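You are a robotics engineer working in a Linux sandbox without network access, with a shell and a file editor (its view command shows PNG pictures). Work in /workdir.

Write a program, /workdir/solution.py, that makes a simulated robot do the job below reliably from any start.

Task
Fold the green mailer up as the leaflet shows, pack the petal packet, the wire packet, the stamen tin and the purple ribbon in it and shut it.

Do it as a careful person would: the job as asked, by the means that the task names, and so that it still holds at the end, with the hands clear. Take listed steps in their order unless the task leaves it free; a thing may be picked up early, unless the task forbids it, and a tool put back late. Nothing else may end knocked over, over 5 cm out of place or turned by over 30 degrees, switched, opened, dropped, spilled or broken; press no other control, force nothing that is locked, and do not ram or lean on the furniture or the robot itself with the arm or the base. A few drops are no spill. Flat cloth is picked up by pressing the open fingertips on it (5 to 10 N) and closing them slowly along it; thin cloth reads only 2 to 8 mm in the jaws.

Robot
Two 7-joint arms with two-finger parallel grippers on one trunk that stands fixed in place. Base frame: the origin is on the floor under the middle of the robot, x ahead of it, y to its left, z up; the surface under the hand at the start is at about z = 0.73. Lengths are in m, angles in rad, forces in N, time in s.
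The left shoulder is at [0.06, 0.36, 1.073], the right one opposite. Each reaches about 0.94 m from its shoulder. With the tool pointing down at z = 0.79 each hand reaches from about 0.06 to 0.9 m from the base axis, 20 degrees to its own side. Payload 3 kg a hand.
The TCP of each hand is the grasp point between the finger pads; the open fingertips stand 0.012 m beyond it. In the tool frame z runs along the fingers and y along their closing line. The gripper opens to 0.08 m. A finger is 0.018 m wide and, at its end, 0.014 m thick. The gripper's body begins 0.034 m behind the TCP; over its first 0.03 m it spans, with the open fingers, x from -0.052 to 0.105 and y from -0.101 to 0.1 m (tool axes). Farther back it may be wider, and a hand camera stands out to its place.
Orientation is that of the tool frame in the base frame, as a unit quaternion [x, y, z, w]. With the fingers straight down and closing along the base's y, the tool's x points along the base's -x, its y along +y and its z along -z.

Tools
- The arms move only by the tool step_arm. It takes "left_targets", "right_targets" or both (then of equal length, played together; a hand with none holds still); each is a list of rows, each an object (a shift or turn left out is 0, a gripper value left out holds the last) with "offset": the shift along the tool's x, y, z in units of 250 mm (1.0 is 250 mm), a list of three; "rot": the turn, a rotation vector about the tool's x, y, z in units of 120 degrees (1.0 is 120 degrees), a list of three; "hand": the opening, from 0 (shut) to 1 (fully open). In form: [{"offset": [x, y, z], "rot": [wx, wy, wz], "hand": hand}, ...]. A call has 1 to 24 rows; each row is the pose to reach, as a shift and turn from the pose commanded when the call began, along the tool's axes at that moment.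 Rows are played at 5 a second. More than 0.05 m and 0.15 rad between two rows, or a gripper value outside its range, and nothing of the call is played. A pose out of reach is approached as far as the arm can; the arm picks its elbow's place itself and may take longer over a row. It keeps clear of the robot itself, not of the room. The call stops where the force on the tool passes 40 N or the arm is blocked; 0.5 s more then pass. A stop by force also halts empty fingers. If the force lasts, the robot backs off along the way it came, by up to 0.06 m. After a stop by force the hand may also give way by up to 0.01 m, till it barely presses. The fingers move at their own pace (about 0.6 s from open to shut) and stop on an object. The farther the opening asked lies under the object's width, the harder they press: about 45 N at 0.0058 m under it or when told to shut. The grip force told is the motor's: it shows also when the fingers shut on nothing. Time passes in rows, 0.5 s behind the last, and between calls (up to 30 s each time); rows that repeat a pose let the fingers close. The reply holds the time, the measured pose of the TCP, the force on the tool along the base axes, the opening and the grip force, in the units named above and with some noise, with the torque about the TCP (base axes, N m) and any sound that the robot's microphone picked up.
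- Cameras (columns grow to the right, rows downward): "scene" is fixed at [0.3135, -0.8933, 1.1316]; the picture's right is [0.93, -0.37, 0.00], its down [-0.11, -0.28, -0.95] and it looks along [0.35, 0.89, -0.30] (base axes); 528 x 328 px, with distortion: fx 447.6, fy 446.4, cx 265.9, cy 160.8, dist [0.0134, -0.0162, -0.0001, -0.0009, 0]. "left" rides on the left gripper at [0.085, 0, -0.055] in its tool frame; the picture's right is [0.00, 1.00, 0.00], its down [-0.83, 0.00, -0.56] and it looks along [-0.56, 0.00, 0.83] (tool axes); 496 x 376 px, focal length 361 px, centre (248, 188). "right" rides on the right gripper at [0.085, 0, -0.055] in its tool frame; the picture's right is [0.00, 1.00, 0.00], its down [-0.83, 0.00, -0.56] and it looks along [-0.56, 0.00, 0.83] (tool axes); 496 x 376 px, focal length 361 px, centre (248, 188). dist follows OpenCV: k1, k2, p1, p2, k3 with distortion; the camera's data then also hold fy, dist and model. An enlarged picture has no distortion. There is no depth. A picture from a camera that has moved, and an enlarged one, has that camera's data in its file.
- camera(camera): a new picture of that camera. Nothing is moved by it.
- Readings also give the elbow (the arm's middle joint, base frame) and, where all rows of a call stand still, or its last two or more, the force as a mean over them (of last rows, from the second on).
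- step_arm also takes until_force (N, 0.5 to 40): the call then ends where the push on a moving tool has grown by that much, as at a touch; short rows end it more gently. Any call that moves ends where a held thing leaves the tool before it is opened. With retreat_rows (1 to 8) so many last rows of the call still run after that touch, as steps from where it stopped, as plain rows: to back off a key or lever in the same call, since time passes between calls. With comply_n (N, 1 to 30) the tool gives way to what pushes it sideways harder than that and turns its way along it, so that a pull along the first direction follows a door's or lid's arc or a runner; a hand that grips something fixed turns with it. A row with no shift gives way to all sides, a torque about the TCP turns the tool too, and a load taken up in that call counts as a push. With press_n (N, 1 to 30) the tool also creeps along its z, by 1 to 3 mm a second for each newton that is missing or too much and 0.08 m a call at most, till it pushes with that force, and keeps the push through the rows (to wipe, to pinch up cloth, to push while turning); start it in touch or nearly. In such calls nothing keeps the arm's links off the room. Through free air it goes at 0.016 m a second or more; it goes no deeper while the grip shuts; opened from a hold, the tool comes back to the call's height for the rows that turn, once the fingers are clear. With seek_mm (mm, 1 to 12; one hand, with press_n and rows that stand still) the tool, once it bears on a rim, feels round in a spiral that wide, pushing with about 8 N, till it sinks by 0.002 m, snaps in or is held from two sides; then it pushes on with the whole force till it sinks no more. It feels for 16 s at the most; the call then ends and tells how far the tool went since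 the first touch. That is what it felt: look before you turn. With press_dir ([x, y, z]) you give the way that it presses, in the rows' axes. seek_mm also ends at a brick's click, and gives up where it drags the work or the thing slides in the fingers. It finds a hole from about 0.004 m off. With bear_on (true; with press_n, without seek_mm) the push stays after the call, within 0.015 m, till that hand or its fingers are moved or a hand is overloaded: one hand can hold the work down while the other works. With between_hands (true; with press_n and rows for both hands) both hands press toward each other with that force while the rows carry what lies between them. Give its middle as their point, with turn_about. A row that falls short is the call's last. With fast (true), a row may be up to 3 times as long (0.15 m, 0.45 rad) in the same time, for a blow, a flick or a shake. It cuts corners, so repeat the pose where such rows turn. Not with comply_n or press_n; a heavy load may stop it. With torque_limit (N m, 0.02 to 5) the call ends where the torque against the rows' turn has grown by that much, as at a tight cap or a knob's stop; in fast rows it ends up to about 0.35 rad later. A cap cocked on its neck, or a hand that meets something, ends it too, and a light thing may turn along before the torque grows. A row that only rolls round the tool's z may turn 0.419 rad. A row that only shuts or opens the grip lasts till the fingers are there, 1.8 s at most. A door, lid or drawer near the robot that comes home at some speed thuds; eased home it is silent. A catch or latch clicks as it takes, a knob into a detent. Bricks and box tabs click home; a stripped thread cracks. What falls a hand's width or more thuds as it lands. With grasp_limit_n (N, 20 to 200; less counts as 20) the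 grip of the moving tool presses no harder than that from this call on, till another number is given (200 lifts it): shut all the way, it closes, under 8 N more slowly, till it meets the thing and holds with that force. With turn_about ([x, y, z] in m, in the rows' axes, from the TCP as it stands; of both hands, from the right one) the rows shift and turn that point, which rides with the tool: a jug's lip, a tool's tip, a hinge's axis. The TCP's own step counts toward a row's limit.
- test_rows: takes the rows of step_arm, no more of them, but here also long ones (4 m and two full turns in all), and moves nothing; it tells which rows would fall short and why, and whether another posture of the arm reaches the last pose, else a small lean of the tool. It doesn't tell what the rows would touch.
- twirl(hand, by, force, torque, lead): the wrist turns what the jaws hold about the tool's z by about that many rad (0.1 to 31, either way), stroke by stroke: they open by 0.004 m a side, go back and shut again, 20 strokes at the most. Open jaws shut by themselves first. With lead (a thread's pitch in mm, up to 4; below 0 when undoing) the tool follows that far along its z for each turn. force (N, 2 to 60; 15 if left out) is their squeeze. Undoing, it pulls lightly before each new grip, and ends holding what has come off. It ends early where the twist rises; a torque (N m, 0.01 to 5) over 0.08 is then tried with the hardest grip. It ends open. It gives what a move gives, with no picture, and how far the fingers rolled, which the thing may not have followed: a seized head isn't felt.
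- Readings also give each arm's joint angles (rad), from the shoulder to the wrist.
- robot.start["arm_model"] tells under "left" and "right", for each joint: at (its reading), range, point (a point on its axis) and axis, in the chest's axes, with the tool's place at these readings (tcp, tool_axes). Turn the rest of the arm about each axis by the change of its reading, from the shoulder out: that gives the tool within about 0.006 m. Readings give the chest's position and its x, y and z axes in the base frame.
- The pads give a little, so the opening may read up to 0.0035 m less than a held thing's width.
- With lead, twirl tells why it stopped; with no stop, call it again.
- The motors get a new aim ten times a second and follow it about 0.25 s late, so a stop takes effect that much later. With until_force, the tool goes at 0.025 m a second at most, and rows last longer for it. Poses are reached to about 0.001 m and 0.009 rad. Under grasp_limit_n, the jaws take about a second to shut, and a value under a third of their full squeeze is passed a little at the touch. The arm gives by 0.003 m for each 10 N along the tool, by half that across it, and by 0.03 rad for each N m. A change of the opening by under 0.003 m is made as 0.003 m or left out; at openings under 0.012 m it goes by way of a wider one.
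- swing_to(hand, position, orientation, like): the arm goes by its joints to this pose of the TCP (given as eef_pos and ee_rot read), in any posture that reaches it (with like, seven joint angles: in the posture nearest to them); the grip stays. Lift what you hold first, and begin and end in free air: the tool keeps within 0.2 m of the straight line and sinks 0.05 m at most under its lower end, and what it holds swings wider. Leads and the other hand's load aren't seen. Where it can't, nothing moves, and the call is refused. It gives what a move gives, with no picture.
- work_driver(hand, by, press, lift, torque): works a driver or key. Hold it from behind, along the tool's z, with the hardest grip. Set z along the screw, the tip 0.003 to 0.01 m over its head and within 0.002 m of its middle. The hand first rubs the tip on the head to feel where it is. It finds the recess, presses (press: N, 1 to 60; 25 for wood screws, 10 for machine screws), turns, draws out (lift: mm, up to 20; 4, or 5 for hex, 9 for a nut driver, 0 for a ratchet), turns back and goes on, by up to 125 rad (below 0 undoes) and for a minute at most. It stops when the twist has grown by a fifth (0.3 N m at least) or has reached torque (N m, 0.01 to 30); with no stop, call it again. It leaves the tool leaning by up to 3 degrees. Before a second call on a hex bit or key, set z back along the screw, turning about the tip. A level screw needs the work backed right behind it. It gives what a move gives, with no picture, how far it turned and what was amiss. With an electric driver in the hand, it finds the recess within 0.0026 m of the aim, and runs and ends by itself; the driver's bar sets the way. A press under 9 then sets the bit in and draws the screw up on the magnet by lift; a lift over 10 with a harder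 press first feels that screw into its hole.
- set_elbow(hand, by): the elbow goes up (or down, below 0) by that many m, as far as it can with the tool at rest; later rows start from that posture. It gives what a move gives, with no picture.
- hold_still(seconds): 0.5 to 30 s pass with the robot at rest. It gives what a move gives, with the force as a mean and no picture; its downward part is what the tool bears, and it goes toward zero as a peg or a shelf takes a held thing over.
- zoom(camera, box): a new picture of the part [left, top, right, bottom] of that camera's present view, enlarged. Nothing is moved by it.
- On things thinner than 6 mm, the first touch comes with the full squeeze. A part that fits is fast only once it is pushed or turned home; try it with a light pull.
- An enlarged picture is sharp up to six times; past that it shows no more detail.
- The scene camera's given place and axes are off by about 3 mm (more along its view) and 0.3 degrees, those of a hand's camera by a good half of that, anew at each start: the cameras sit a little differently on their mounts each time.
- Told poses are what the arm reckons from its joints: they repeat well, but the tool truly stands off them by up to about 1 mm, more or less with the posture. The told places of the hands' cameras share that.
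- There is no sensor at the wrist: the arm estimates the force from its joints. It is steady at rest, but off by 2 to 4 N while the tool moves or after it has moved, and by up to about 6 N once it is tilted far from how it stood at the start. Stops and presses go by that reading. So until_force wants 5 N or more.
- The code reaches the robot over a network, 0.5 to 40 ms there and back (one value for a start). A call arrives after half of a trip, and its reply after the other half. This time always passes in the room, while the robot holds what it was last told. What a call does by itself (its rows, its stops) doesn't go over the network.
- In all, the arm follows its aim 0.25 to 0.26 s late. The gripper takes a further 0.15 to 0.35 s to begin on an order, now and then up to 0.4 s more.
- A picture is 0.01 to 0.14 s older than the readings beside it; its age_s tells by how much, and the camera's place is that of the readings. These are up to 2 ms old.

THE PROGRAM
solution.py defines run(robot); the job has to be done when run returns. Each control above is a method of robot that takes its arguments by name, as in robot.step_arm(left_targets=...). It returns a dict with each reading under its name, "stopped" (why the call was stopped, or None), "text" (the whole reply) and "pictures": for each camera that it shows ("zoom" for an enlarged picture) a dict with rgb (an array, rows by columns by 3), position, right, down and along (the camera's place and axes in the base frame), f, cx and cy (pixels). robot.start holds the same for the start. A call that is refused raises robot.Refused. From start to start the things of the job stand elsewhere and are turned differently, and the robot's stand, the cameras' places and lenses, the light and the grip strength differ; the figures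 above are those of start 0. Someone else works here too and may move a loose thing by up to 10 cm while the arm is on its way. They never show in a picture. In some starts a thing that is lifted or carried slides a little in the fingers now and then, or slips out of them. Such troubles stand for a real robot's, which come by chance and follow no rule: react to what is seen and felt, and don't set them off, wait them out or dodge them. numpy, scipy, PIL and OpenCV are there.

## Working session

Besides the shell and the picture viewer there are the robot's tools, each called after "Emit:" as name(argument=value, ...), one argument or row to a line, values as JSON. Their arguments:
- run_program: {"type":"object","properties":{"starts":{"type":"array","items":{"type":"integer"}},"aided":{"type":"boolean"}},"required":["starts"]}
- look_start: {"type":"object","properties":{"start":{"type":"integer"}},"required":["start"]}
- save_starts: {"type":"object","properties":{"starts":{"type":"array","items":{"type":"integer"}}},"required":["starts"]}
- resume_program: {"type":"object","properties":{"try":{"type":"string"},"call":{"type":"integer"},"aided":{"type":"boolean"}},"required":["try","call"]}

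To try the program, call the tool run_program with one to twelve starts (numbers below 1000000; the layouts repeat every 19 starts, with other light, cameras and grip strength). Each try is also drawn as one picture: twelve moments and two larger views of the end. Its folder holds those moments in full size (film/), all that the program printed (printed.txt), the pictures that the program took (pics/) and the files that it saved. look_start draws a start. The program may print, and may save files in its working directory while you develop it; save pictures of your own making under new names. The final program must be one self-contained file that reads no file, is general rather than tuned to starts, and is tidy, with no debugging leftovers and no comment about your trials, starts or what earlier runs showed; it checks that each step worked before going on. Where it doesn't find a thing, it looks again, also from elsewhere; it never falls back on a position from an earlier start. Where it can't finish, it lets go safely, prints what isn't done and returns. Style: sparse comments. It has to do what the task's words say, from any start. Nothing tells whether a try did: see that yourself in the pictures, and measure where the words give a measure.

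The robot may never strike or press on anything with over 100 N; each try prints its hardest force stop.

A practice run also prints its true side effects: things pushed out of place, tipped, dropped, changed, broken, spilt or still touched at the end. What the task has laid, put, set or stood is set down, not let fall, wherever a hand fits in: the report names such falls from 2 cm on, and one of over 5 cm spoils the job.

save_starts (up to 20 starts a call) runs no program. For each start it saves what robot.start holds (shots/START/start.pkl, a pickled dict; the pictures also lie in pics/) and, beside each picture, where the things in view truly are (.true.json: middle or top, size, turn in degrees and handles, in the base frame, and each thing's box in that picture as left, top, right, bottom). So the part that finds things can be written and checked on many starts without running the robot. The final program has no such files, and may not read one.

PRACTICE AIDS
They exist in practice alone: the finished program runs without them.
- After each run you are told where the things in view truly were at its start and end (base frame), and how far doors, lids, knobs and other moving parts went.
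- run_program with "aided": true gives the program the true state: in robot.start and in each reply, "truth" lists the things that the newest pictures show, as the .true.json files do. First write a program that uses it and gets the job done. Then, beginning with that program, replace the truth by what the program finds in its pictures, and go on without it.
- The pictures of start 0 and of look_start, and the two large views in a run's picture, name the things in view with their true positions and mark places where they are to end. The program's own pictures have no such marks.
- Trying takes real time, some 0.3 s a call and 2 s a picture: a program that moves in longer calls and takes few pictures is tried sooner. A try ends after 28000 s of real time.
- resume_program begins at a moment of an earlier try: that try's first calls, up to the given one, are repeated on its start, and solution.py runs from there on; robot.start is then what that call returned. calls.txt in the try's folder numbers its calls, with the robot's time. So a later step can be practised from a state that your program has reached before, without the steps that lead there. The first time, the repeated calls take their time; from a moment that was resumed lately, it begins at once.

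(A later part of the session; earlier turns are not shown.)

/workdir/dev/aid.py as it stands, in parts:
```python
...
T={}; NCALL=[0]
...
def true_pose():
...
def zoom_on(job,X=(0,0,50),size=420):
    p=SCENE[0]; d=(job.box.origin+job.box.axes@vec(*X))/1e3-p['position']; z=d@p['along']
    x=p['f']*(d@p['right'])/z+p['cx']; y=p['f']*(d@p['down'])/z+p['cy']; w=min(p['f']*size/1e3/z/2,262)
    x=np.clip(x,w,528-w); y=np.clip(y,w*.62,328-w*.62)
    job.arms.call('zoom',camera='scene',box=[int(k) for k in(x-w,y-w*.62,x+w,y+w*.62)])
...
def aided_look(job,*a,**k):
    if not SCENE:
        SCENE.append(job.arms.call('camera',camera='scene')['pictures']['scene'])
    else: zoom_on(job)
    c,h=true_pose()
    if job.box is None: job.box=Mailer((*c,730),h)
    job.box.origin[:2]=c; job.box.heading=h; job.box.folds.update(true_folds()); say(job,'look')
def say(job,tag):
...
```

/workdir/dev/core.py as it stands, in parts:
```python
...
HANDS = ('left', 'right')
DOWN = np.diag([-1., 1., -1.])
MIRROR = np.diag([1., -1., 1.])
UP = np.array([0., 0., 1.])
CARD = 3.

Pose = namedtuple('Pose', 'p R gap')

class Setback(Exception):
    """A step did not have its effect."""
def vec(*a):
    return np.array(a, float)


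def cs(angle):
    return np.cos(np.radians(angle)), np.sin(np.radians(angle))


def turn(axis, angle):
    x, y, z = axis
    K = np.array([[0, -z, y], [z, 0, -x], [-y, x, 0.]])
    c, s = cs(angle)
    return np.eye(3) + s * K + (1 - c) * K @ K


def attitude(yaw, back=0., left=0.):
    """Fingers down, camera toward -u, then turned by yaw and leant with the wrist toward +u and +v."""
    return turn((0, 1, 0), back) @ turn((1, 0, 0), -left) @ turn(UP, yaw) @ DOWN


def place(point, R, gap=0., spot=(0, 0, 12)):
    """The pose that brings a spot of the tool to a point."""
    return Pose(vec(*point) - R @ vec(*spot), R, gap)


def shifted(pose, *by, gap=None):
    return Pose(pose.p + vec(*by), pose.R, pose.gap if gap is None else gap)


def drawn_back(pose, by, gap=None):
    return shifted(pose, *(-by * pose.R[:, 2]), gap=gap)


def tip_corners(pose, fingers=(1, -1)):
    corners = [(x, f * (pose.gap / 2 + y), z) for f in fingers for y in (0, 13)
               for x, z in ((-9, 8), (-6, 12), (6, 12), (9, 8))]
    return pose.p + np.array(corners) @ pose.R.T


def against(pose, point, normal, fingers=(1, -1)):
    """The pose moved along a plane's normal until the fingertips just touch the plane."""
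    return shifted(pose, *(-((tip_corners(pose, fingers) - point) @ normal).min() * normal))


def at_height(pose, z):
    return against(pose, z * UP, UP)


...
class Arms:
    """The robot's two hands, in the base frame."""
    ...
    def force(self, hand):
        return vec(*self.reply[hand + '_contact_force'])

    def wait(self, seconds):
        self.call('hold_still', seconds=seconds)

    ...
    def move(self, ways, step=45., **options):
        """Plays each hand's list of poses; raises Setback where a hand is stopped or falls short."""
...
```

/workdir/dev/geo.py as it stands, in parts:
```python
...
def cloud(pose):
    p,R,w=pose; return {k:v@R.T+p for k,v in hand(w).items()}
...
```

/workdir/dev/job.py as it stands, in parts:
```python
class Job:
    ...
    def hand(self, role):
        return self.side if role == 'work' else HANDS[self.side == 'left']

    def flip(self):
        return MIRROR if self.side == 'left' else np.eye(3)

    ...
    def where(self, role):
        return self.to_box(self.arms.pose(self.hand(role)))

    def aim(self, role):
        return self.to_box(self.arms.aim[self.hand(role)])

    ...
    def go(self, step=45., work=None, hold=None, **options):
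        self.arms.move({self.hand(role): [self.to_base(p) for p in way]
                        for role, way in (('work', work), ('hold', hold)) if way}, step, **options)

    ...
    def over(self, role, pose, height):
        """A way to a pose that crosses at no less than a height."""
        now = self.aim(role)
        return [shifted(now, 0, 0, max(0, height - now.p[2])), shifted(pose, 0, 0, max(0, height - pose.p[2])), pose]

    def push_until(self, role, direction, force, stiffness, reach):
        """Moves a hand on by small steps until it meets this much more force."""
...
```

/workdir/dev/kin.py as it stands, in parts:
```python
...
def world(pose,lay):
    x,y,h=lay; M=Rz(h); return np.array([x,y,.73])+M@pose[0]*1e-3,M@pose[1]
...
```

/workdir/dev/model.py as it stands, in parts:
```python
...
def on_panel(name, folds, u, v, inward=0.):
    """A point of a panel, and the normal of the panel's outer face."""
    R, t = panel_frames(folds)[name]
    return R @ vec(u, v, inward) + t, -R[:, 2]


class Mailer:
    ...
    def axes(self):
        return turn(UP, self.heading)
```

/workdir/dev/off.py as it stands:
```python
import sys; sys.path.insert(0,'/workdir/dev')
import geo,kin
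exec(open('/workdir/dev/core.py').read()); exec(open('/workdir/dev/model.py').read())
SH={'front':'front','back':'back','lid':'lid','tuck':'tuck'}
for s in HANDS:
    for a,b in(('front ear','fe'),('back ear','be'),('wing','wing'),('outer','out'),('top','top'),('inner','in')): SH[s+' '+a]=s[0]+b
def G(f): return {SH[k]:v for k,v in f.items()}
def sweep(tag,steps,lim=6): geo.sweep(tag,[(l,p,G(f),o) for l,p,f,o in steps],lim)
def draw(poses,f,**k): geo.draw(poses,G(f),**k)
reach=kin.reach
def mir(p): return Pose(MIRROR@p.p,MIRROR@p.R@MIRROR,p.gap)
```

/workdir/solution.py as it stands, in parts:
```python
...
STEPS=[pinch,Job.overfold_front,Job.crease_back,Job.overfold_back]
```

Emit:
run_program(
  starts=[0],
  aided=true,
)

```text
start 0: the program ran to its end; ended at 10 s after 8 calls; force stops 1, the hardest at 40 N; side effects: parcel is still touched; picture: runs/035_start0/film.png
truly, at the start (base frame, m): green mailer middle [0.522, -0.161, 0.731], turned -87.0 degrees; petal packet middle [0.67, 0.237, 0.745], turned 120.0 degrees; green mailer inside top [0.526, -0.161, 0.733], turned -87.0 degrees; wire packet middle [0.743, 0.28, 0.744], turned 120.0 degrees; stamen tin middle [0.741, 0.117, 0.745], turned 30.0 degrees; purple ribbon middle [0.814, 0.16, 0.745], turned -150.0 degrees; green mailer right back ear middle [0.613, -0.273, 0.731], turned to 0.0 degrees (shut 90.0, open 0.0); green mailer right lid wing middle [0.698, -0.257, 0.731], turned to 0.0 degrees (shut 90.0, open 0.0); green mailer back wall middle [0.608, -0.156, 0.731], turned to -0.0 degrees (shut 90.0, open 0.0); green mailer right outer wall middle [0.529, -0.286, 0.731], turned to -0.0 degrees (shut 90.0, open 0.0); green mailer lid middle [0.691, -0.151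, 0.731], turned to -0.0 degrees (shut 90.0, open 0.0); green mailer right wall top middle [0.531, -0.318, 0.731], turned to 0.0 degrees (shut 90.0, open 0.0); green mailer right inner wall middle [0.533, -0.35, 0.731], turned to 0.0 degrees (shut 90.0, open 0.0); green mailer tuck flap middle [0.771, -0.146, 0.731], turned to -0.0 degrees (shut 90.0, open 0.0); green mailer right front ear middle [0.445, -0.283, 0.731], turned to -0.0 degrees (shut 90.0, open 0.0); green mailer left lid wing middle [0.686, -0.045, 0.731], turned to 0.0 degrees (shut 90.0, open 0.0)
truly, at the end (base frame, m): green mailer middle [0.526, -0.162, 0.731], turned -86.0 degrees; petal packet middle [0.67, 0.237, 0.745], turned 120.0 degrees; green mailer inside top [0.53, -0.162, 0.733], turned -86.0 degrees; wire packet middle [0.743, 0.28, 0.744], turned 120.0 degrees; stamen tin middle [0.741, 0.117, 0.745], turned 30.0 degrees; purple ribbon middle [0.814, 0.16, 0.745], turned -150.0 degrees; green mailer front wall middle [0.441, -0.167, 0.732], turned to 0.0 degrees (shut 90.0, open 0.0); green mailer left front ear middle [0.434, -0.05, 0.732], turned to 0.0 degrees (shut 90.0, open 0.0); green mailer left outer wall middle [0.518, -0.037, 0.732], turned to 0.0 degrees (shut 90.0, open 0.0); green mailer left wall top middle [0.516, -0.005, 0.732], turned to -0.0 degrees (shut 90.0, open 0.0); green mailer right front ear middle [0.449, -0.284, 0.732], turned to 0.0 degrees (shut 90.0, open 0.0); green mailer left inner wall middle [0.514, 0.027, 0.732], turned to -0.0 degrees (shut 90.0, open 0.0); green mailer back wall middle [0.611, -0.157, 0.731], turned to -0.0 degrees (shut 90.0, open 0.0); green mailer left back ear middle [0.602, -0.04, 0.732], turned to 0.0 degrees (shut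 90.0, open 0.0); green mailer right outer wall middle [0.533, -0.287, 0.732], turned to 0.0 degrees (shut 90.0, open 0.0); green mailer right wall top middle [0.535, -0.319, 0.732], turned to -0.0 degrees (shut 90.0, open 0.0)
truly, parts that move: green mailer right back ear turns from 90 (shut) to 0 (open) degrees: 0 at the start, 0 to 0 on the way, 0 at the end; green mailer right lid wing turns from 90 (shut) to 0 (open) degrees: 0 at the start, 0 to 0 on the way, 0 at the end; green mailer back wall turns from 90 (shut) to 0 (open) degrees: -0 at the start, -0 to -0 on the way, -0 at the end; green mailer right outer wall turns from 90 (shut) to 0 (open) degrees: -0 at the start, -0 to -0 on the way, 0 at the end; green mailer lid turns from 90 (shut) to 0 (open) degrees: -0 at the start, -0 to -0 on the way, -0 at the end; green mailer right wall top turns from 90 (shut) to 0 (open) degrees: 0 at the start, 0 to 0 on the way, -0 at the end; green mailer right inner wall turns from 90 (shut) to 0 (open) degrees: 0 at the start, 0 to 0 on the way, 0 at the end; green mailer tuck flap turns from 90 (shut) to 0 (open) degrees: -0 at the start, -0 to -0 on the way, -0 at the end
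[1] look t=0 L[0,0,0] R[0,0,0] off(0.0,0.0,0.0) tilt0 
[5] level 0.3A3.3 B0.0 u-118.1 w69.1 f0 t=6 L[0,1,6] R[1,-1,1] off(0.1,-0.3,0.0) tilt0 
[6] A3.7 B0.6 u-111.4 w69.1 f0 t=7 L[-1,-1,0] R[1,-2,1] off(2.2,-0.4,-0.0) tilt0 
[7] SETBACK a hand was stopped: stopped in row 8 (left hand): the force on the tool passed its limit at 40 N (the readings t=10 L[0,-1,2] R[1,-2,1] off(3.5,-1.2,0.2) tilt0
```

```bash
cd /workdir; cat > /tmp/x.py <<'E'
SH_={'left':vec(60,360,0),'right':vec(60,-360,0)}
def inward(j,role):
    d=SH_[j.hand(role)]-j.arms.aim[j.hand(role)].p; d[2]=0
    return j.flip()@j.box.axes.T@d/np.linalg.norm(d)
def comp(j):
  for side,H in(('right',place((0,0,40),attitude(0),80)),('left',place((15,58,40),attitude(-180,10),80))):
    j.side=side
    j.go(hold=j.over('hold',H,100))
    for k in(0,.2,.4):
        j.go(hold=[at_height(H,CARD+3)]); d=inward(j,'hold'); p0=j.where('hold').p; c0=true_pose()[0]; f0=j.force('hold')
        for depth in(4,8):
            j.go(1.5,hold=[shifted(at_height(H,CARD-depth),*(k*depth*d))]); f=j.force('hold')-f0
            print(side,k,depth,'Fin %.1f Fz %.1f'%(f@d,f[2]),'moved in %.1f'%((j.where('hold').p-p0)@d),'card %.1f'%np.linalg.norm(true_pose()[0]-c0))
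        j.go(hold=[H])
    j.go(hold=[shifted(H,0,200,150)])
def tips(j,role='work'):
    p=j.where(role); return 'A%.1f B%.1f u%.1f w%.1f f%.0f'%(tip_corners(p,(-1,))[:,2].min(),tip_corners(p,(1,))[:,2].min(),(p.p+p.R@vec(0,p.gap/2,12))[0],p.gap,j.arms.reply[j.hand(role)+'_finger_force'])
def pinch(self,v=-40,r0=-.5,press=9.5,sq=.12):
        self.side = 'left'
        gap = 65
        def before_edge(u, z):
            return at_height(place((u, v, 0), attitude(90, -2.4), gap, (0, gap / 2, 12)), z)
        self.go(work=self.over('work', before_edge(-119, 25), 60) + [before_edge(-119, 4)])
        self.push_until('work', -UP, 5, 2.5, 10)
        level = tip_corners(self.where('work'), (-1,))[:, 2].min() - CARD; say(self,'level %.1f'%level+tips(self))
        self.go(2., work=[before_edge(-119, level + .6), before_edge(-112.5, level + .6)]); say(self,tips(self))
        d=inward(self,'work')*3
        def rolled(angle, squeeze):
            return shifted(place((gap - 99.5, v, level - press-max(0,angle)*.12), attitude(90, angle), gap - squeeze, (0, -gap / 2 - 13, 12)),*d)
        self.go(1.3, work=[rolled(r0, 0)]); say(self,'pressed'+tips(self))
        self.go(work=[rolled(r0, 5)], grasp_limit_n=20); say(self,'pinched'+tips(self))
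        for seq in((2,4),(6,8),(11,14),(17,20),(23,26)):
            self.go(work=[rolled(a, 5 + a *sq) for a in seq]); say(self,'rolled'+tips(self))
        self.arms.wait(2); say(self,tips(self))
        last = rolled(26, 8)
        self.go(work=[shifted(last, 0, 0, 14)] + [shifted(last, -8, 0, 18, gap=80)] * 3
                + [shifted(last, -20, 0, 50, gap=80)])
E
dev/b "comp,pinch,Job.overfold_front,Job.crease_back,Job.overfold_back" /tmp/x.py
```

```text
(no output)
```

Emit:
run_program(
  starts=[0],
  aided=true,
)

```text
start 0: the program ran to its end; ended at 148 s after 91 calls; force stops 0; side effects: none; picture: runs/036_start0/film.png
truly, at the start (base frame, m): green mailer middle [0.522, -0.161, 0.731], turned -87.0 degrees; petal packet middle [0.67, 0.237, 0.745], turned 120.0 degrees; green mailer inside top [0.526, -0.161, 0.733], turned -87.0 degrees; wire packet middle [0.743, 0.28, 0.744], turned 120.0 degrees; stamen tin middle [0.741, 0.117, 0.745], turned 30.0 degrees; purple ribbon middle [0.814, 0.16, 0.745], turned -150.0 degrees; green mailer right back ear middle [0.613, -0.273, 0.731], turned to 0.0 degrees (shut 90.0, open 0.0); green mailer right lid wing middle [0.698, -0.257, 0.731], turned to 0.0 degrees (shut 90.0, open 0.0); green mailer back wall middle [0.608, -0.156, 0.731], turned to -0.0 degrees (shut 90.0, open 0.0); green mailer right outer wall middle [0.529, -0.286, 0.731], turned to -0.0 degrees (shut 90.0, open 0.0); green mailer lid middle [0.691, -0.151, 0.731], turned to -0.0 degrees (shut 90.0, open 0.0); green mailer right wall top middle [0.531, -0.318, 0.731], turned to 0.0 degrees (shut 90.0, open 0.0); green mailer right inner wall middle [0.533, -0.35, 0.731], turned to 0.0 degrees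 (shut 90.0, open 0.0); green mailer tuck flap middle [0.771, -0.146, 0.731], turned to -0.0 degrees (shut 90.0, open 0.0); green mailer right front ear middle [0.445, -0.283, 0.731], turned to -0.0 degrees (shut 90.0, open 0.0); green mailer left lid wing middle [0.686, -0.045, 0.731], turned to 0.0 degrees (shut 90.0, open 0.0)
truly, at the end (base frame, m): green mailer middle [0.528, -0.159, 0.732], turned -89.0 degrees; petal packet middle [0.67, 0.237, 0.745], turned 120.0 degrees; green mailer inside top [0.532, -0.159, 0.733], turned -89.0 degrees; wire packet middle [0.743, 0.28, 0.744], turned 120.0 degrees; stamen tin middle [0.741, 0.117, 0.745], turned 30.0 degrees; purple ribbon middle [0.814, 0.16, 0.745], turned -150.0 degrees; green mailer left inner wall middle [0.526, 0.03, 0.732], turned to 0.4 degrees (shut 90.0, open 0.0); green mailer left wall top middle [0.526, -0.001, 0.732], turned to -0.5 degrees (shut 90.0, open 0.0); green mailer left outer wall middle [0.527, -0.034, 0.732], turned to 0.0 degrees (shut 90.0, open 0.0); green mailer left back ear middle [0.59, -0.041, 0.759], turned to -9.4 degrees (shut 90.0, open 0.0); green mailer left front ear middle [0.448, -0.042, 0.748], turned to -2.4 degrees (shut 90.0, open 0.0); green mailer tuck flap middle [0.599, -0.158, 0.924], turned to 0.0 degrees (shut 90.0, open 0.0); green mailer left lid wing middle [0.592, -0.052, 0.845], turned to 0.0 degrees (shut 90.0, open 0.0); green mailer lid middle [0.593, -0.158, 0.844], turned to 0.7 degrees (shut 90.0, open 0.0); green mailer back wall middle [0.587, -0.158, 0.761], turned to 85.2 degrees (shut 90.0, open 0.0); green mailer front wall middle [0.449, -0.16, 0.749], turned to 37.9 degrees (shut 90.0, open 0.0)
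truly, parts that move: green mailer right back ear turns from 90 (shut) to 0 (open) degrees: 0 at the start, -24 to 0.8 on the way, -24 at the end; green mailer right lid wing turns from 90 (shut) to 0 (open) degrees: 0 at the start, 0 to 0.8 on the way, 0.8 at the end; green mailer back wall turns from 90 (shut) to 0 (open) degrees: -0 at the start, -0 to 146.5 on the way, 85.2 at the end; green mailer right outer wall turns from 90 (shut) to 0 (open) degrees: -0 at the start, -0 to 0.6 on the way, 0.2 at the end; green mailer lid turns from 90 (shut) to 0 (open) degrees: -0 at the start, -0 to 3.5 on the way, 0.7 at the end; green mailer right wall top turns from 90 (shut) to 0 (open) degrees: 0 at the start, 0 to 0 on the way, 0 at the end; green mailer right inner wall turns from 90 (shut) to 0 (open) degrees: 0 at the start, 0 to 0 on the way, -0 at the end; green mailer tuck flap turns from 90 (shut) to 0 (open) degrees: -0 at the start, -0 to -0 on the way, 0 at the end
1] R[0,1,0] off(0.2,-0.2,-0.1) tilt0 
[37] pressedA2.8 B-0.0 u-112.8 w66.0 f0 t=49 L[-4,3,26] R[0,1,1] off(0.8,-0.3,-0.0) tilt0 
[38] pinchedA2.8 B0.3 u-112.5 w65.5 f17 t=54 L[-2,1,25] R[0,1,0] off(0.8,-0.3,-0.0) tilt0 
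[39] rolledA2.7 B5.7 u-112.0 w65.0 f17 t=56 L[-3,0,23] R[0,1,0] off(0.7,-0.3,-0.0) tilt0 front=5
[40] rolledA1.9 B10.2 u-111.6 w64.6 f17 t=57 L[-5,0,21] R[0,1,0] off(0.8,-0.3,0.0) tilt0 front=10
[41] rolledA1.3 B17.1 u-109.9 w64.1 f16 t=59 L[-6,1,25] R[0,1,0] off(0.9,-0.3,0.1) tilt0 front=17
[42] rolledA1.5 B25.0 u-106.7 w62.6 f17 t=60 L[-4,-2,25] R[0,1,0] off(0.8,-0.3,-0.0) tilt0 front=25
[43] rolledA1.5 B31.8 u-103.1 w61.2 f14 t=62 L[-6,2,28] R[0,1,0] off(0.8,-0.3,0.0) tilt0 front=33
[44] A1.5 B31.8 u-103.0 w61.0 f14 t=64 L[-6,2,28] R[0,1,0] off(0.9,-0.4,-0.0) tilt0 front=33
[46] look t=66 L[0,-2,1] R[0,1,1] off(0.0,0.0,0.0) tilt0 front=13
[55] dwell t=82 L[-4,0,8] R[0,0,21] off(3.1,0.6,-0.7) tilt0 front=142 lfe=-16 rfe=-16
[58] look t=85 L[1,0,-1] R[1,0,1] off(0.0,0.0,0.0) tilt0 front=80 lfe=-2 rfe=-2
[61] gripped t=90 L[0,1,0] R[1,-1,-1] off(0.3,0.4,0.4) tilt0 front=82 lfe=-2
[64] pinned t=94 L[1,0,-1] R[-7,-2,20] off(0.1,0.5,0.4) tilt0 front=81 lfe=-2
[65] up t=97 L[-2,3,-3] R[-2,0,18] off(63.6,1.7,-0.8) tilt85 front=-2 back=85 lfe=-2
[68] back t=107 L[3,-2,-5] R[-3,-1,17] off(27.8,0.6,0.2) tilt53 front=29 back=52 lfe=-2
[69] off t=110 L[1,-1,-2] R[2,-2,1] off(30.2,0.7,1.2) tilt52 front=30 back=51 lfe=-2 rfe=-2
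[70] down t=112 L[-1,-2,0] R[2,-1,1] off(0.2,-0.4,0.3) tilt1 front=97 back=41 lfe=-2 rfe=-2
[75] look t=119 L[1,0,0] R[2,-2,1] off(0.0,0.0,0.0) tilt0 front=38 back=41 lfe=-2
[80] held t=125 L[-6,4,22] R[1,0,1] off(0.2,-0.1,-0.0) tilt0 front=38 back=41 lfe=-2
[81] in t=127 L[-6,3,22] R[1,1,-1] off(0.1,0.0,-0.1) tilt0 lfe=-2
[82] in t=129 L[-6,4,22] R[1,0,1] off(0.0,-0.1,-0.1) tilt0 back=64 lid=3 lfe=-2
[83] in t=130 L[-5,3,21] R[1,0,1] off(-0.0,-0.1,-0.0) tilt0 back=71 lid=4 lfe=-2
[84] face t=132 L[-4,2,20] R[3,-2,-1] off(-1.2,-0.4,-0.6) tilt0 back=104 lfe=-2
[85] face t=133 L[-4,2,21] R[4,0,2] off(-1.4,-0.4,-0.6) tilt0 front=38 back=129 lfe=-2
[86] face t=134 L[-4,2,21] R[11,-1,14] off(-1.9,-0.5,-0.8) tilt0 front=38 back=140 lfe=-2 lbe=-5 rbe=-5
[87] dwell t=143 L[-5,2,21] R[6,-1,8] off(-2.1,-0.6,-0.7) tilt0 front=38 back=146 lfe=-2 lbe=-24 rbe=-24
[89] rest t=148 L[-5,2,22] R[1,0,0] off(-2.0,-0.6,-0.8) tilt0 front=38 back=85 lfe=-2 lbe=-9
[91] look t=148 L[0,-1,0] R[1,1,0] off(0.0,0.0,0.0) tilt0 front=38 back=85 lfe=-2 lbe=-9
```

```bash
cd /workdir; head -14 runs/036_start0/printed.txt; dev/sheet 036 zoom 3 500 85; grep -n "" runs/036_start0/calls.txt | tail -5 | cut -c1-150
```

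```text
[1] look t=0 L[0,0,0] R[0,0,0] off(0.0,0.0,0.0) tilt0 
right 0 4 Fin 3.0 Fz 7.8 moved in -0.7 card 0.4
right 0 8 Fin 4.7 Fz 14.9 moved in -1.1 card 0.6
right 0.2 4 Fin 2.2 Fz 7.7 moved in -0.2 card 0.1
right 0.2 8 Fin 5.1 Fz 15.4 moved in -0.3 card 0.1
right 0.4 4 Fin 0.4 Fz 7.2 moved in 1.1 card 0.0
right 0.4 8 Fin 0.1 Fz 13.8 moved in 1.2 card 0.0
left 0 4 Fin 3.7 Fz 12.0 moved in -0.3 card 0.3
left 0 8 Fin 7.0 Fz 20.6 moved in -0.3 card 0.3
left 0.2 4 Fin 1.7 Fz 11.7 moved in 0.1 card 0.2
left 0.2 8 Fin 4.8 Fz 20.6 moved in 0.1 card 0.2
left 0.4 4 Fin 0.9 Fz 11.6 moved in 0.1 card 0.0
left 0.4 8 Fin 0.3 Fz 18.2 moved in 0.2 card 0.0
[31] look t=39 L[1,0,1] R[0,1,1] off(0.0,0.0,0.0) tilt0 
/workdir/runs/036_start0 3
87:87 142.8 s hold_still
88:88 142.8 s zoom
89:89 147.7 s step_arm
90:90 148.4 s step_arm
91:91 148.4 s zoom
```

View /tmp/s.png

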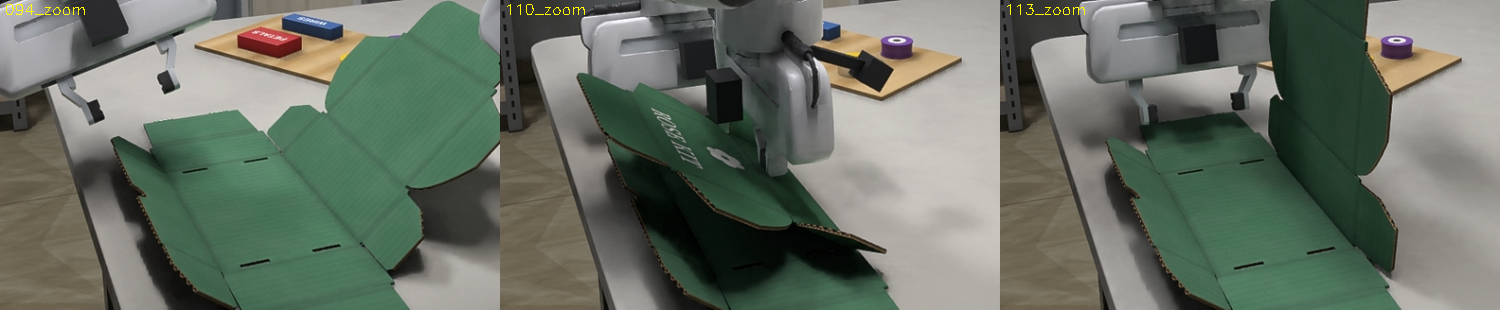

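```bash
cd /workdir
cat > /tmp/t.py <<'E'
exec(open('/workdir/dev/off.py').read())
def grip(a,lean=30,v=60):
    point, _ = on_panel('front', {'front': a}, -100.5, v)
    return place(point, attitude(-90, a - 90, lean), 0, (0, 0, 0))
H=grip(88)
F={'front':88,'back':87}
def front_ear(a):
    point,n=on_panel('right front ear',{'front':88,'right front ear':a},-78,-132,-1.5)
    return against(place(point,attitude(0),80,(0,46.5,12)),point,n,(1,))
def back_ear(a,lean=35,gap=30):
    point,n=on_panel('right back ear',{'back':88,'right back ear':a},78,-128,-1.5)
    R=turn(UP,-min(a,90))@attitude(90,0,-np.interp(a,(0,45,90),(lean,30,26)))
    return against(place(point,R,gap,(0,-gap/2,10)),point,n,(-1,))
sweep('fe',[(a,front_ear(a),dict(F,**{'right front ear':a,'right back ear':90}),H) for a in range(-10,161,10)],8)
sweep('be',[(a,back_ear(a),dict(F,**{'right back ear':a}),H) for a in range(-10,161,10)],8)
sweep('be in',[(d,drawn_back(back_ear(-30,35,60),d),dict(F,**{'right back ear':-10}),H) for d in range(0,60,10)],8)
sweep('H',[(0,H,dict(F,**{'left back ear':90,'left front ear':90}),None)],8)
for f,A in((front_ear,(-10,90,155)),(back_ear,(-10,45,90,160))):
    reach('R',[(H,f(a)) for a in A]); reach('L',[(mir(f(a)),mir(H)) for a in A])
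E
python3 /tmp/t.py
```

```text
fe: tip+/rfe -0.5@0[-10..160]; fl+/rfe -1.5@10[-10..160]
be: box/rwing -1.5@-10[-10..30]; tip-/rbe -1.1@0[-10..160]; fl-/rbe 4.9@-10[-10..100]; body/rfe -1.1@30[20..50]; body/front -1.4@50[30..70]; body/other -11.5@150[90..160]; box/lid -0.2@160[150..160]; cam/front 2.8@160[150..160]
be in: box/rwing -1.5@0[0..30]
H: body/front 6.0@0[0..0]; tip+/front -1.5@0[0..0]; tip-/front -1.5@0[0..0]; fl+/front 4.5@0[0..0]; fl-/front 4.5@0[0..0]
R reach: 2: R!53 |5: R!122 |6: R!29 |7: R~0.08 |12: R!90 |13: R~0.04 |14: R~0.10 |17: R~0.15
L reach: 2: R!48 |5: R!35 |12: R!27 |13: R~0.12
R reach: 2: R!125 low34 |4: R~0.14 |5: R!146 low33 |6: R!78 |7: R!24 |8: R~0.01 |11: R!7 |12: R!67 |13: R!26 |14: R!50 |15: R~0.10 |17: R!17 |18: R~0.00
L reach: 2: R!48 |5: R!35 |6: L~0.14 gap27 |10: L~0.14 |11: L!51 |12: R!27 |13: L~0.09 R~0.12 |14: gap28
```

```bash
cd /workdir; cat >> /tmp/t.py <<'E'
print(np.round(kin.AM['right']['range'],2).tolist()); print(np.round(kin.AM['right']['point'],3).tolist()); print(np.round(kin.AM['right']['axis'],2).tolist(),np.round(kin.AM['right']['at'],2))
for i in(2,5,6,12):
  for nm,p in(('fe',front_ear(-10)),('be',back_ear(45)),('be',back_ear(90)),('H',mir(H))):
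    w=kin.world(p,kin.POSES[i]); q,e,m=kin.ik('right',*w); print(i,nm,w[0].round(2),q.round(2),round(e))
E
python3 /tmp/t.py | tail -19
```

```text
[[-2.86, 2.86], [-1.73, 1.73], [-2.86, 2.86], [0.1, 3.04], [-2.86, 2.86], [-0.58, 3.12], [-3.65, 2.08]]
[[0.06, -0.36, 0.0], [0.06, -0.36, 0.0], [0.113, -0.355, 0.312], [0.192, -0.34, 0.298], [0.551, -0.272, 0.153], [0.551, -0.272, 0.153], [0.638, -0.256, 0.046]]
[[0.0, 0.0, 1.0], [-0.1, 1.0, 0.0], [0.17, 0.02, 0.99], [-0.18, 0.98, 0.01], [0.82, 0.16, -0.56], [-0.19, 0.98, 0.0], [0.0, 0.0, -1.0]] [ 0.1   0.17  0.09  1.99 -0.02  0.98  0.19]
2 fe [ 0.29 -0.28  0.76] [ 0.32  0.2   0.    3.04  0.   -0.18  0.84] 53
2 be [ 0.41 -0.27  0.76] [ 0.2   0.57  0.03  2.96 -0.01 -0.58 -0.03] 125
2 be [ 0.42 -0.24  0.76] [ 1.27  0.59 -0.63  2.82  0.32 -0.33  0.97] 0
2 H [ 0.37 -0.19  0.78] [-0.21  0.56  0.41  2.96 -0.28 -0.58 -0.7 ] 48
5 fe [ 0.26 -0.29  0.76] [ 0.31  0.15  0.    3.04  0.   -0.22  0.62] 123
5 be [ 0.37 -0.26  0.76] [-0.05  0.59  0.22  3.04 -0.08 -0.58 -0.32] 146
5 be [ 0.38 -0.23  0.76] [ 1.15  0.54 -0.4   2.92  0.41 -0.53  0.74] 0
5 H [ 0.31 -0.19  0.78] [-0.34  0.59  0.5   3.04 -0.33 -0.58 -0.94] 36
6 fe [ 0.32 -0.36  0.76] [-0.02  0.22 -0.    3.04  0.   -0.15 -0.18] 30
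6 be [ 0.4  -0.29  0.76] [-0.72  0.62  0.51  2.91 -0.42 -0.53 -0.88] 0
6 be [ 0.39 -0.25  0.76] [ 0.51  0.53 -0.12  2.96  0.07 -0.58  0.19] 78
6 H [ 0.32 -0.25  0.78] [ 0.22  0.17  0.1   2.87  1.6   0.49 -3.  ] 0
12 fe [ 0.28 -0.4   0.76] [-0.19  0.18  0.    3.04  0.   -0.21  0.13] 91
12 be [ 0.39 -0.37  0.76] [-0.82  0.63  0.45  2.98 -0.23 -0.58 -0.76] 67
12 be [ 0.4  -0.34  0.76] [ 0.54  0.54 -0.28  2.96  0.19 -0.58  0.48] 55
12 H [ 0.34 -0.3   0.78] [-1.33  0.73  1.09  3.04  0.32 -0.35 -1.94] 27
```

```bash
cd /workdir; cat > /tmp/t.py <<'E'
exec(open('/workdir/dev/off.py').read())
CAN={'a':(.51,-.26,0),'b':(.51,-.18,0),'c':(.54,-.26,0),'d':(.5,-.22,5),'e':(.5,-.22,-5)}
def grip(a,lean=30,v=60):
    point, _ = on_panel('front', {'front': a}, -100.5, v)
    return place(point, attitude(-90, a - 90, lean), 0, (0, 0, 0))
H=grip(88)
F={'front':88,'back':87}
def front_ear(a):
    point,n=on_panel('right front ear',{'front':88,'right front ear':a},-78,-134,-1.5)
    return against(place(point,attitude(0),80,(0,46.5,12)),point,n,(1,))
def back_ear(a):
    point,n=on_panel('right back ear',{'back':88,'right back ear':a},81,-130,-1.5)
    R=turn(UP,-np.clip(a,0,90))@attitude(90,0,-np.interp(a,(0,50,90),(38,38,26)))
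    return against(place(point,R,80,(0,53,10)),point,n,(1,))
sweep('be',[(a,back_ear(a),dict(F,**{'right back ear':a}),H) for a in range(-10,161,10)],10)
sweep('be in',[(d,drawn_back(back_ear(-30),d),dict(F,**{'right back ear':-10}),H) for d in range(0,60,10)],8)
sweep('be out',[(d,shifted(back_ear(60),0,0,d),dict(F,**{'right back ear':88}),H) for d in range(0,60,10)],8)
for f,A in((front_ear,(-10,90,155)),(back_ear,(-30,20,45,70,90,160))):
    reach('R',[(H,f(a)) for a in A],CAN); reach('L',[(mir(f(a)),mir(H)) for a in A],CAN)
# original-pose steps
def pin(a): return mir(place((-34.5,-40,0),attitude(90,a),65,(0,-45,12)))
reach('pinch',[(pin(a),None) for a in(-2,26)])
R=attitude(90,1.5,-10); Hh=mir(place((15,58,3),attitude(-180,10),80))
reach('front',[(mir(place((u,-74,z),R,80,(0,-53,12))),Hh) for u,z in((-125,3),(-60,50),(-15,35))])
reach('grip',[(grip(83),None)])
E
python3 /tmp/t.py
```

```text
be: tip+/rbe -1.5@-10[-10..160]; fl+/rbe -1.4@-10[-10..160]; box/rwing 0.5@160[30..160]; cam/rfe 5.0@160[150..160]; box/lid 6.1@160[160..160]; cam/front 8.0@160[160..160]
be in: fl+/rbe 3.5@0[0..0]
be out: 
R reach: ok
L reach: ok
R reach: a: R~0.08 |b: R~0.00 |c: R~0.15 |d: R~0.08 |e: R!17
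L reach: b: L~0.13 |d: L~0.12
pinch reach: 3: L!32 |11: L!22
front reach: ok
grip reach: 6: L~0.12
```

```bash
cd /workdir; cat > /tmp/t.py <<'E'
exec(open('/workdir/dev/off.py').read())
CAN={'a':(.53,-.26,0),'b':(.53,-.2,0),'c':(.55,-.26,0),'d':(.53,-.24,8),'e':(.53,-.24,-5)}
def grip(a,lean=30,v=60):
    point, _ = on_panel('front', {'front': a}, -100.5, v)
    return place(point, attitude(-90, a - 90, lean), 0, (0, 0, 0))
H=grip(88)
F={'front':88,'back':86,'right back ear':90,'right front ear':90,'left back ear':90,'left front ear':90}
def fo(o,d): return dict(F,**{'right outer':o,'right top':d/2,'right inner':d/2})
U=-8
def under(o,roll=0,far=220):
    X=turn((1,0,0),-roll); c=vec(0,far,0)
    point,_=on_panel('right inner',fo(o,0),U,-217,-1.5)
    return place(c+X@(point-c),attitude(0,0,-30),0,(0,13,0))
def over(o,d):
    lean=np.interp(d,(0,60,130,180),(30,25,22,0)); gap=np.interp(d,(0,70),(0,50))
    point,n=on_panel('right inner',fo(o,d),U,-160.5-np.interp(d,(0,60,120,180),(44,44,38,37)),-1.5)
    R=attitude(0,0,-lean)
    p=against(place(point,R,gap,(0,gap/2+np.interp(d,(30,110),(13,0)),12)),point,n,(1,))
    if d>=90:
        pad=p.p+R@vec(0,gap/2,12); g=min(gap,(pad[1]+98)/R[1,1]); p=place(pad,R,g,(0,g/2,12))
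    return p
sweep('under',[(o,under(o),fo(o,0),H) for o in(30,40,50,60)],6)
sweep('up',[(o,over(o,0),fo(o,0),H) for o in(60,70,80,90)],6)
sweep('over',[(d,over(90,d),fo(90,d),H) for d in range(0,181,10)],8)
for d in range(60,181,15):
    p=over(90,d); print(d,p.gap.round(1),(p.p+p.R@vec(0,p.gap/2,12)).round(),(p.p+p.R@vec(0,-p.gap/2,12)).round())
def rolled(p,roll,far):
    X=turn((1,0,0),-roll); c=vec(0,far,0); return Pose(c+X@(p.p-c),X@p.R,p.gap)
A=[(rolled(H,9,220),shifted(under(0,9),0,-15,-12)),(H,under(50)),(H,over(90,0)),(H,over(90,90)),(H,over(90,180))]
reach('R',A,CAN); reach('L',[(mir(b),mir(a)) for a,b in A],CAN)
print({k:X[:,2].min().round() for k,X in geo.cloud(A[0][1]).items()}, {k:X[:,2].min().round() for k,X in geo.cloud(rolled(H,13,97)).items()})
E
python3 /tmp/t.py
```

```text
under: tip+/rin -0.6@30[30..60]; fl+/rin 1.7@30[30..60]
up: tip+/rin 0.0@60[60..90]; fl+/rin 2.0@60[60..80]
over: tip+/rin -0.2@170[0..180]; fl+/rin 6.0@180[0..180]; tip-/rtop 6.9@90[60..90]; tip-/rout 0.3@170[70..180]; tip-/rfe 3.8@170[80..180]; tip-/rbe 6.1@180[100..180]; body/rtop 7.5@180[170..180]; tip+/rfe 3.0@180[170..180]; fl-/rout 6.5@180[170..180]; tip+/rbe 5.5@180[180..180]; tip+/rout 6.5@180[180..180]; tip-/rin 7.0@180[180..180]
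60 42.9 [ -8. -63.  85.] [  -8. -102.   67.]
75 50.0 [ -8. -57.  76.] [  -8. -102.   55.]
90 48.7 [ -8. -53.  66.] [ -8. -98.  46.]
105 49.0 [ -8. -53.  55.] [ -8. -98.  36.]
120 44.7 [ -8. -57.  45.] [ -8. -98.  28.]
135 38.0 [ -8. -62.  36.] [ -8. -98.  23.]
150 29.1 [ -8. -70.  29.] [ -8. -98.  23.]
165 19.7 [ -8. -78.  25.] [ -8. -98.  22.]
180 10.0 [ -8. -88.  22.] [ -8. -98.  22.]
R reach: ok
L reach: ok
{'body': np.float64(30.0), 'box': np.float64(78.0), 'cam': np.float64(87.0), 'wrist': np.float64(116.0), 'tip+': np.float64(39.0), 'tip-': np.float64(33.0), 'fl+': np.float64(58.0), 'fl-': np.float64(47.0)} {'body': np.float64(61.0), 'box': np.float64(105.0), 'cam': np.float64(21.0), 'wrist': np.float64(95.0), 'tip+': np.float64(40.0), 'tip-': np.float64(39.0), 'fl+': np.float64(51.0), 'fl-': np.float64(50.0)}
```

```bash
cd /workdir; cat > dev/job.py <<'E'
class Job:
    """Strokes are written for the right hand working and the left one holding; side mirrors them."""

    def __init__(self, robot):
        self.arms = Arms(robot)
        self.box = None
        self.side = 'right'

    def hand(self, role):
        return self.side if role == 'work' else HANDS[self.side == 'left']

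    def flip(self):
        return MIRROR if self.side == 'left' else np.eye(3)

    def to_base(self, pose):
        F, A = self.flip(), self.box.axes
        return Pose(self.box.origin + A @ F @ pose.p, A @ F @ pose.R @ F, pose.gap)

    def to_box(self, pose):
        F, A = self.flip(), self.box.axes
        return Pose(F @ A.T @ (pose.p - self.box.origin), F @ A.T @ pose.R @ F, pose.gap)

    def where(self, role):
        return self.to_box(self.arms.pose(self.hand(role)))

    def aim(self, role):
        return self.to_box(self.arms.aim[self.hand(role)])

    def force(self, role):
        return self.flip() @ self.box.axes.T @ self.arms.force(self.hand(role))

    def go(self, step=45., work=None, hold=None, **options):
        self.arms.move({self.hand(role): [self.to_base(p) for p in way]
                        for role, way in (('work', work), ('hold', hold)) if way}, step, **options)

    def over(self, role, pose, height):
        """A way to a pose that crosses at no less than a height."""
        now = self.aim(role)
        return [shifted(now, 0, 0, max(0, height - now.p[2])), shifted(pose, 0, 0, max(0, height - pose.p[2])), pose]

    def downward(self, role):
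        """The way to aim so that a pressing arm pushes straight down: it spreads away from its shoulder."""
        hand = self.hand(role)
        inward = (SHOULDERS[hand] - self.arms.aim[hand].p) * (1, 1, 0)
        return self.flip() @ self.box.axes.T @ (.38 * inward / np.linalg.norm(inward) - UP)

    def press(self, role, force, reach=20):
        """Lowers a hand by small steps until it meets this much more force."""
        before, way, gone = self.force(role)[2], self.downward(role), 0.
        while gone < reach:
            missing = force + before - self.force(role)[2]
            if missing < .15 * force:
                return
            step = max(1.5, missing / 2.8)
            self.go(2., **{role: [shifted(self.aim(role), *(step * way))]})
            gone += step
        raise Setback('the %s hand met nothing' % self.hand(role))

    def pin(self, role, pose, force=20):
        self.go(**{role: [shifted(at_height(pose, CARD + 3), *(-3 * (self.downward(role) + UP)))]})
        self.press(role, force)

    def let_up(self, role):
        self.go(**{role: [shifted(self.aim(role), *(-8 * self.downward(role))), shifted(self.aim(role), 0, 0, 25)]})

    def pinch_up_front(self):
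        """One finger pins the floor, the other grips the front edge, and the hand rolls back on its heel."""
        self.side = 'left' if np.linalg.norm((self.box.origin - SHOULDERS['left'])[:2]) < 740 else 'right'
        gap, v = 65, -40

        def before_edge(u, z):
            return at_height(place((u, v, 0), attitude(90, -2.4), gap, (0, gap / 2, 12)), z)

        self.go(work=self.over('work', before_edge(-121, 25), 120) + [before_edge(-121, 4)])
        self.press('work', 5, 10)
        level = tip_corners(self.where('work'), (-1,))[:, 2].min() - CARD; say(self,'level %.1f'%level)
        self.go(2., work=[before_edge(-119, level + .6), before_edge(-112.5, level + .6)])
        way = self.downward('work')

        def rolled(angle, squeeze):
            heel = vec(gap - 99.5, v, level) + (9 + .1 * angle) * way
            return place(heel, attitude(90, angle), gap - squeeze, (0, -gap / 2 - 13, 12))

        self.go(1.3, work=[rolled(-.5, 0)]); say(self,'pressed')
        self.go(work=[rolled(-.5, 5)], grasp_limit_n=20); say(self,'pinched')
        self.go(work=[rolled(a, 5 + .12 * a) for a in (1, 2.5, 4, 6, 8, 11, 14, 17, 20, 23, 26, 28)]); say(self,'rolled')
        self.arms.wait(3)
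        last = rolled(28, 8)
        self.go(work=[shifted(last, 0, 0, 14)] + [shifted(last, -8, 0, 18, gap=80)] * 3
                + [shifted(last, -20, 0, 50, gap=80)], grasp_limit_n=200)

    def overfold_front(self):
        self.side = 'left'
        R, spot = attitude(90, 1.5, -10), (0, -53, 12)

        def on_edge(angle):
            point, _ = on_panel('front', {'front': angle}, -113, -74, -1.5)
            return at_height(place(point, R, 80, spot), max(point[2] - 8, 3))

        def on_face(angle):
            point, normal = on_panel('front', {'front': angle}, -106.5, -74, -1.5)
            return against(place(point, R, 80, spot), point, normal)

        start = min(self.box.folds['front'], 82)
        ready = shifted(on_edge(start), -10, 0, 0)
        self.go(work=self.over('work', shifted(ready, 0, 0, 15), 90))
        holder = place((15, 58, 60), attitude(-180, 10), 80)
        self.go(hold=self.over('hold', holder, 100))
        self.pin('hold', holder)
        self.go(8., work=[ready])
        self.go(work=[on_edge(a) for a in np.arange(start, 90, 8)] + [on_face(a) for a in range(90, 151, 10)])
        self.arms.wait(5); say(self,'dwell')
        self.go(work=[on_face(a) for a in (135, 120, 105, 90, 75, 60)] + [shifted(on_face(60), -5, 0, 55)])
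        self.let_up('hold')

    @staticmethod
    def on_front_wall(angle, gap=0.):
        """The holding hand's grip on the front wall."""
        point, _ = on_panel('front', {'front': angle}, -100.5, 60)
        return place(point, attitude(-90, angle - 90, 30), gap, (0, 0, 0))

    def grip_front(self, angle):
        grip = self.on_front_wall(angle, 44)
        self.go(hold=self.over('hold', drawn_back(grip, 45), 100) + [grip])
        self.go(hold=[grip._replace(gap=0)], grasp_limit_n=200)
        if not 1 < self.arms.pose(self.hand('hold')).gap < 5:
            raise Setback('the front wall is not in the jaws')

    def release_front(self):
        grip = self.aim('hold')._replace(gap=40)
        self.go(hold=[grip])
        self.go(hold=[drawn_back(grip, 55)])

    def crease_back(self):
        """The back wall is pinned to the table while the floor is swung up by the front wall."""
        self.side = 'right'
        presser = place((86, -55, 70), attitude(180, 22, -10))
        self.go(work=self.over('work', presser, 100))
        self.grip_front(82); say(self,'gripped')
        self.pin('work', presser); say(self,'pinned')
        grip = self.aim('hold')

        def swung(angle):
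            c, s = cs(angle)
            return shifted(grip, 113 * (1 - c), 0, 113 * s)

        self.go(hold=[swung(a) for a in range(4, 95, 6)]); say(self,'up')
        self.arms.wait(8)
        self.go(hold=[swung(a) for a in (82, 72, 62, 52)]); say(self,'back')
        self.let_up('work')
        self.go(work=[place((86, -190, 40), presser.R), place((86, -280, 60), presser.R),
                      place((86, -280, 120), presser.R)]); say(self,'off')
        self.go(hold=[swung(a) for a in (42, 32, 22, 12, 5, 0)] + [self.on_front_wall(65)]); say(self,'down')
        self.release_front()

    def overfold_back(self):
        self.side = 'right'
        v = 10

        def on_face(angle):
            point, normal = on_panel('back', {'back': angle}, 106.5, v, -1.5)
            return against(place(point, attitude(180, max(0, 128 - angle)), 0, (-7, 0, 11)), point, normal)

        holder = place((0, 178, 70), attitude(-90, 0, 15), 80)
        u, _, z = on_panel('tuck', self.box.folds, 276, 0)[0]
        self.go(hold=self.over('hold', holder, 100),
                work=self.over('work', place((u + 65, v, z + 25), attitude(180)), z + 45))
        self.pin('hold', holder); say(self,'held')
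        self.go(20., work=[place((u + 62, v, z - 75), attitude(180)), place((175, v, 80), attitude(180, 8)),
                           place((120, v, 52), attitude(180, 25))]
                + [on_face(a) for a in (88, 96, 104, 112, 120, 128, 136, 142, 147)])
        self.arms.wait(8); say(self,'dwell')
        self.go(work=[on_face(a) for a in range(138, 87, -10)] + [place((125, v, 52), attitude(180, 28)),
                place((170, v, 80), attitude(180, 8)), place((170, -260, 110), attitude(180)),
                place((140, -290, 130), attitude(90))]); say(self,'rest')
        self.let_up('hold')

    def shift_box(self, origin, heading):
        """Slides the mailer by the front wall: sideways first, then away from the table's edge."""
        self.side = 'right'
        self.go(work=[place((100, -380, 130), attitude(90), 80)])
        self.grip_front(85)
        grip, start, way = self.on_front_wall(85), (self.box.origin.copy(), self.box.heading), []
        for t in np.linspace(0, 1, 9):
            self.box.origin = start[0] + (origin - start[0]) * (t * t, min(1, 2 * t), 0)
            self.box.heading = start[1] + (heading - start[1]) * t
            way.append(self.to_base(shifted(grip, 0, 0, 3 * (0 < t < 1))))
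        self.arms.move({'left': way}, 20)
        self.go(hold=[self.on_front_wall(88)])

    def fold_back_ear(self):
        def on_ear(angle):
            point, normal = on_panel('right back ear', {'back': 88, 'right back ear': angle}, 81, -130, -1.5)
            R = turn(UP, -np.clip(angle, 0, 90)) @ attitude(90, 0, -np.interp(angle, (50, 90), (38, 26)))
            return against(place(point, R, 80, (0, 53, 10)), point, normal, (1,))

        self.go(work=self.over('work', drawn_back(on_ear(-35), 60), 100) + [on_ear(-35)]); say(self,'ready')
        for seq in (range(-15,46,10),range(55,96,10),range(105,161,11)):
            self.go(work=[on_ear(a) for a in seq]); say(self,'ear')
        self.arms.wait(6); say(self,'dwell'); zoom_on(self)
        self.go(work=[on_ear(a) for a in (140, 120, 100, 80, 65)] + [shifted(on_ear(65), 0, -20, 65)]); say(self,'rest')

    def fold_front_ear(self):
        def on_ear(angle):
            point, normal = on_panel('right front ear', {'front': 88, 'right front ear': angle}, -78, -134, -1.5)
            return against(place(point, attitude(0), 80, (0, 46.5, 12)), point, normal, (1,))

        self.go(work=self.over('work', on_ear(-25), 90))
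        self.go(work=[on_ear(a) for a in range(-10, 147, 12)])
        self.arms.wait(6); say(self,'dwell'); zoom_on(self)
        self.go(work=[on_ear(a) for a in (130, 110, 90, 65)] + [shifted(on_ear(65), 0, -20, 65)]); say(self,'rest')

    def roll_side(self, far):
        """The box is tipped to get a finger under the side, which is then rolled over the ears and pinched home."""
        def tipped(pose, angle):
            X, pivot = turn((1, 0, 0), -angle), vec(0, far, 0)
            return Pose(pivot + X @ (pose.p - pivot), X @ pose.R, pose.gap)

        def under_edge(outer, tip=0.):
            point, _ = on_panel('right inner', {'right outer': outer}, -8, -217, -1.5)
            return place(tipped(Pose(point, DOWN, 0), tip).p, attitude(0, 0, -30), 0, (0, 13, 0))

        def on_face(outer, roll):
            folds = {'right outer': outer, 'right top': roll / 2, 'right inner': roll / 2}
            point, normal = on_panel('right inner', folds, -8, -np.interp(roll, (60, 120), (204.5, 198)), -1.5)
            R, gap = attitude(0, 0, -np.interp(roll, (0, 60, 130, 180), (30, 25, 22, 0))), min(50, roll * .7)
            pose = against(place(point, R, gap, (0, gap / 2 + np.interp(roll, (30, 110), (13, 0)), 12)),
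                           point, normal, (1,))
            if roll < 90:
                return pose
            pad = pose.p + R @ vec(0, gap / 2, 12)
            gap = min(gap, (pad[1] + 98) / R[1, 1])
            return place(pad, R, gap, (0, gap / 2, 12))

        grip, tip = self.on_front_wall(88), np.degrees(70 / (217 + far))
        below = shifted(under_edge(0, tip), 0, 0, -16)
        self.go(work=self.over('work', shifted(below, 0, -25, 0), 100))
        self.go(8., hold=[tipped(grip, tip * t) for t in (.2, .4, .6, .8, 1)]); say(self,'tipped')
        self.go(10., work=[below, under_edge(0, tip)]); say(self,'under'); zoom_on(self)
        steps = np.linspace(0, 1, 8)[1:]
        self.go(work=[under_edge(36 * t, tip * (1 - t)) for t in steps], hold=[tipped(grip, tip * (1 - t)) for t in steps]); say(self,'down')
        self.go(work=[under_edge(a) for a in (42, 48, 54)] + [on_face(a, 0) for a in range(60, 91, 6)]); say(self,'up'); zoom_on(self)
        for seq in(range(10,61,10),(70,80,90),(100,110,120),(130,140,150),(160,170),(180,)):
            self.go(work=[on_face(90, a) for a in seq]); say(self,'roll %d w%.1f'%(seq[-1],self.where('work').gap)); heard(self)
            if seq[-1] in(90,150): zoom_on(self)
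        last = on_face(90, 180)
        self.go(work=[last._replace(gap=0)], grasp_limit_n=25); say(self,'pinched w%.1f'%self.where('work').gap); heard(self); zoom_on(self)
        self.go(work=[last._replace(gap=30)], grasp_limit_n=200); say(self,'opened')
        self.go(work=[shifted(last, 0, 0, 70, gap=30)]); say(self,'rest')

    def swap(self):
        """The working hand takes over the front wall."""
        self.release_front()
        self.go(hold=[place((-40, 250, 120), attitude(-45), 80)])
        self.side = HANDS[self.side == 'left']
        self.grip_front(88)

E
python3 - <<'E'
s=open('/workdir/dev/core.py').read()
s=s.replace("CARD = 3.\n","CARD = 3.\nSHOULDERS = {'left': np.array([60., 360., 1073.]), 'right': np.array([60., -360., 1073.])}\n")
open('/workdir/dev/core.py','w').write(s)
E
cat >> dev/aid.py <<'E'
def heard(job):
    t=job.arms.reply['text']; i=t.find('sound')
    if i>=0: print('   ',t[i:i+120].split('\n')[0])
E
cat > dev/main.py <<'E'
def run(robot):
    job=Job(robot); aided_look(job)
    try:
        for s in STEPS:
            if type(s)==str: job.side=s; continue
            s(job); zoom_on(job); say(job,'== '+s.__name__)
            if s.__name__ in('pinch_up_front','overfold_front','crease_back','overfold_back','relook'): aided_look(job)
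    except Setback as e:
        say(job,'SETBACK %s'%e); zoom_on(job)
def relook(j): pass
def shift(j): j.shift_box(vec(535,-235,730),0)
def side1(j): j.roll_side(220)
def side2(j): j.roll_side(97.5)
J=Job
E
dev/b "J.overfold_front,J.overfold_back,shift,J.fold_back_ear,J.fold_front_ear,J.swap,J.fold_back_ear,J.fold_front_ear,side1,J.swap,side2"; sed -n 72,76p runs/036_start0/calls.txt
```

```text
72 116.4 s step_arm
73 117.7 s step_arm
74 118.7 s step_arm
75 118.7 s zoom
76 121.5 s step_arm
```

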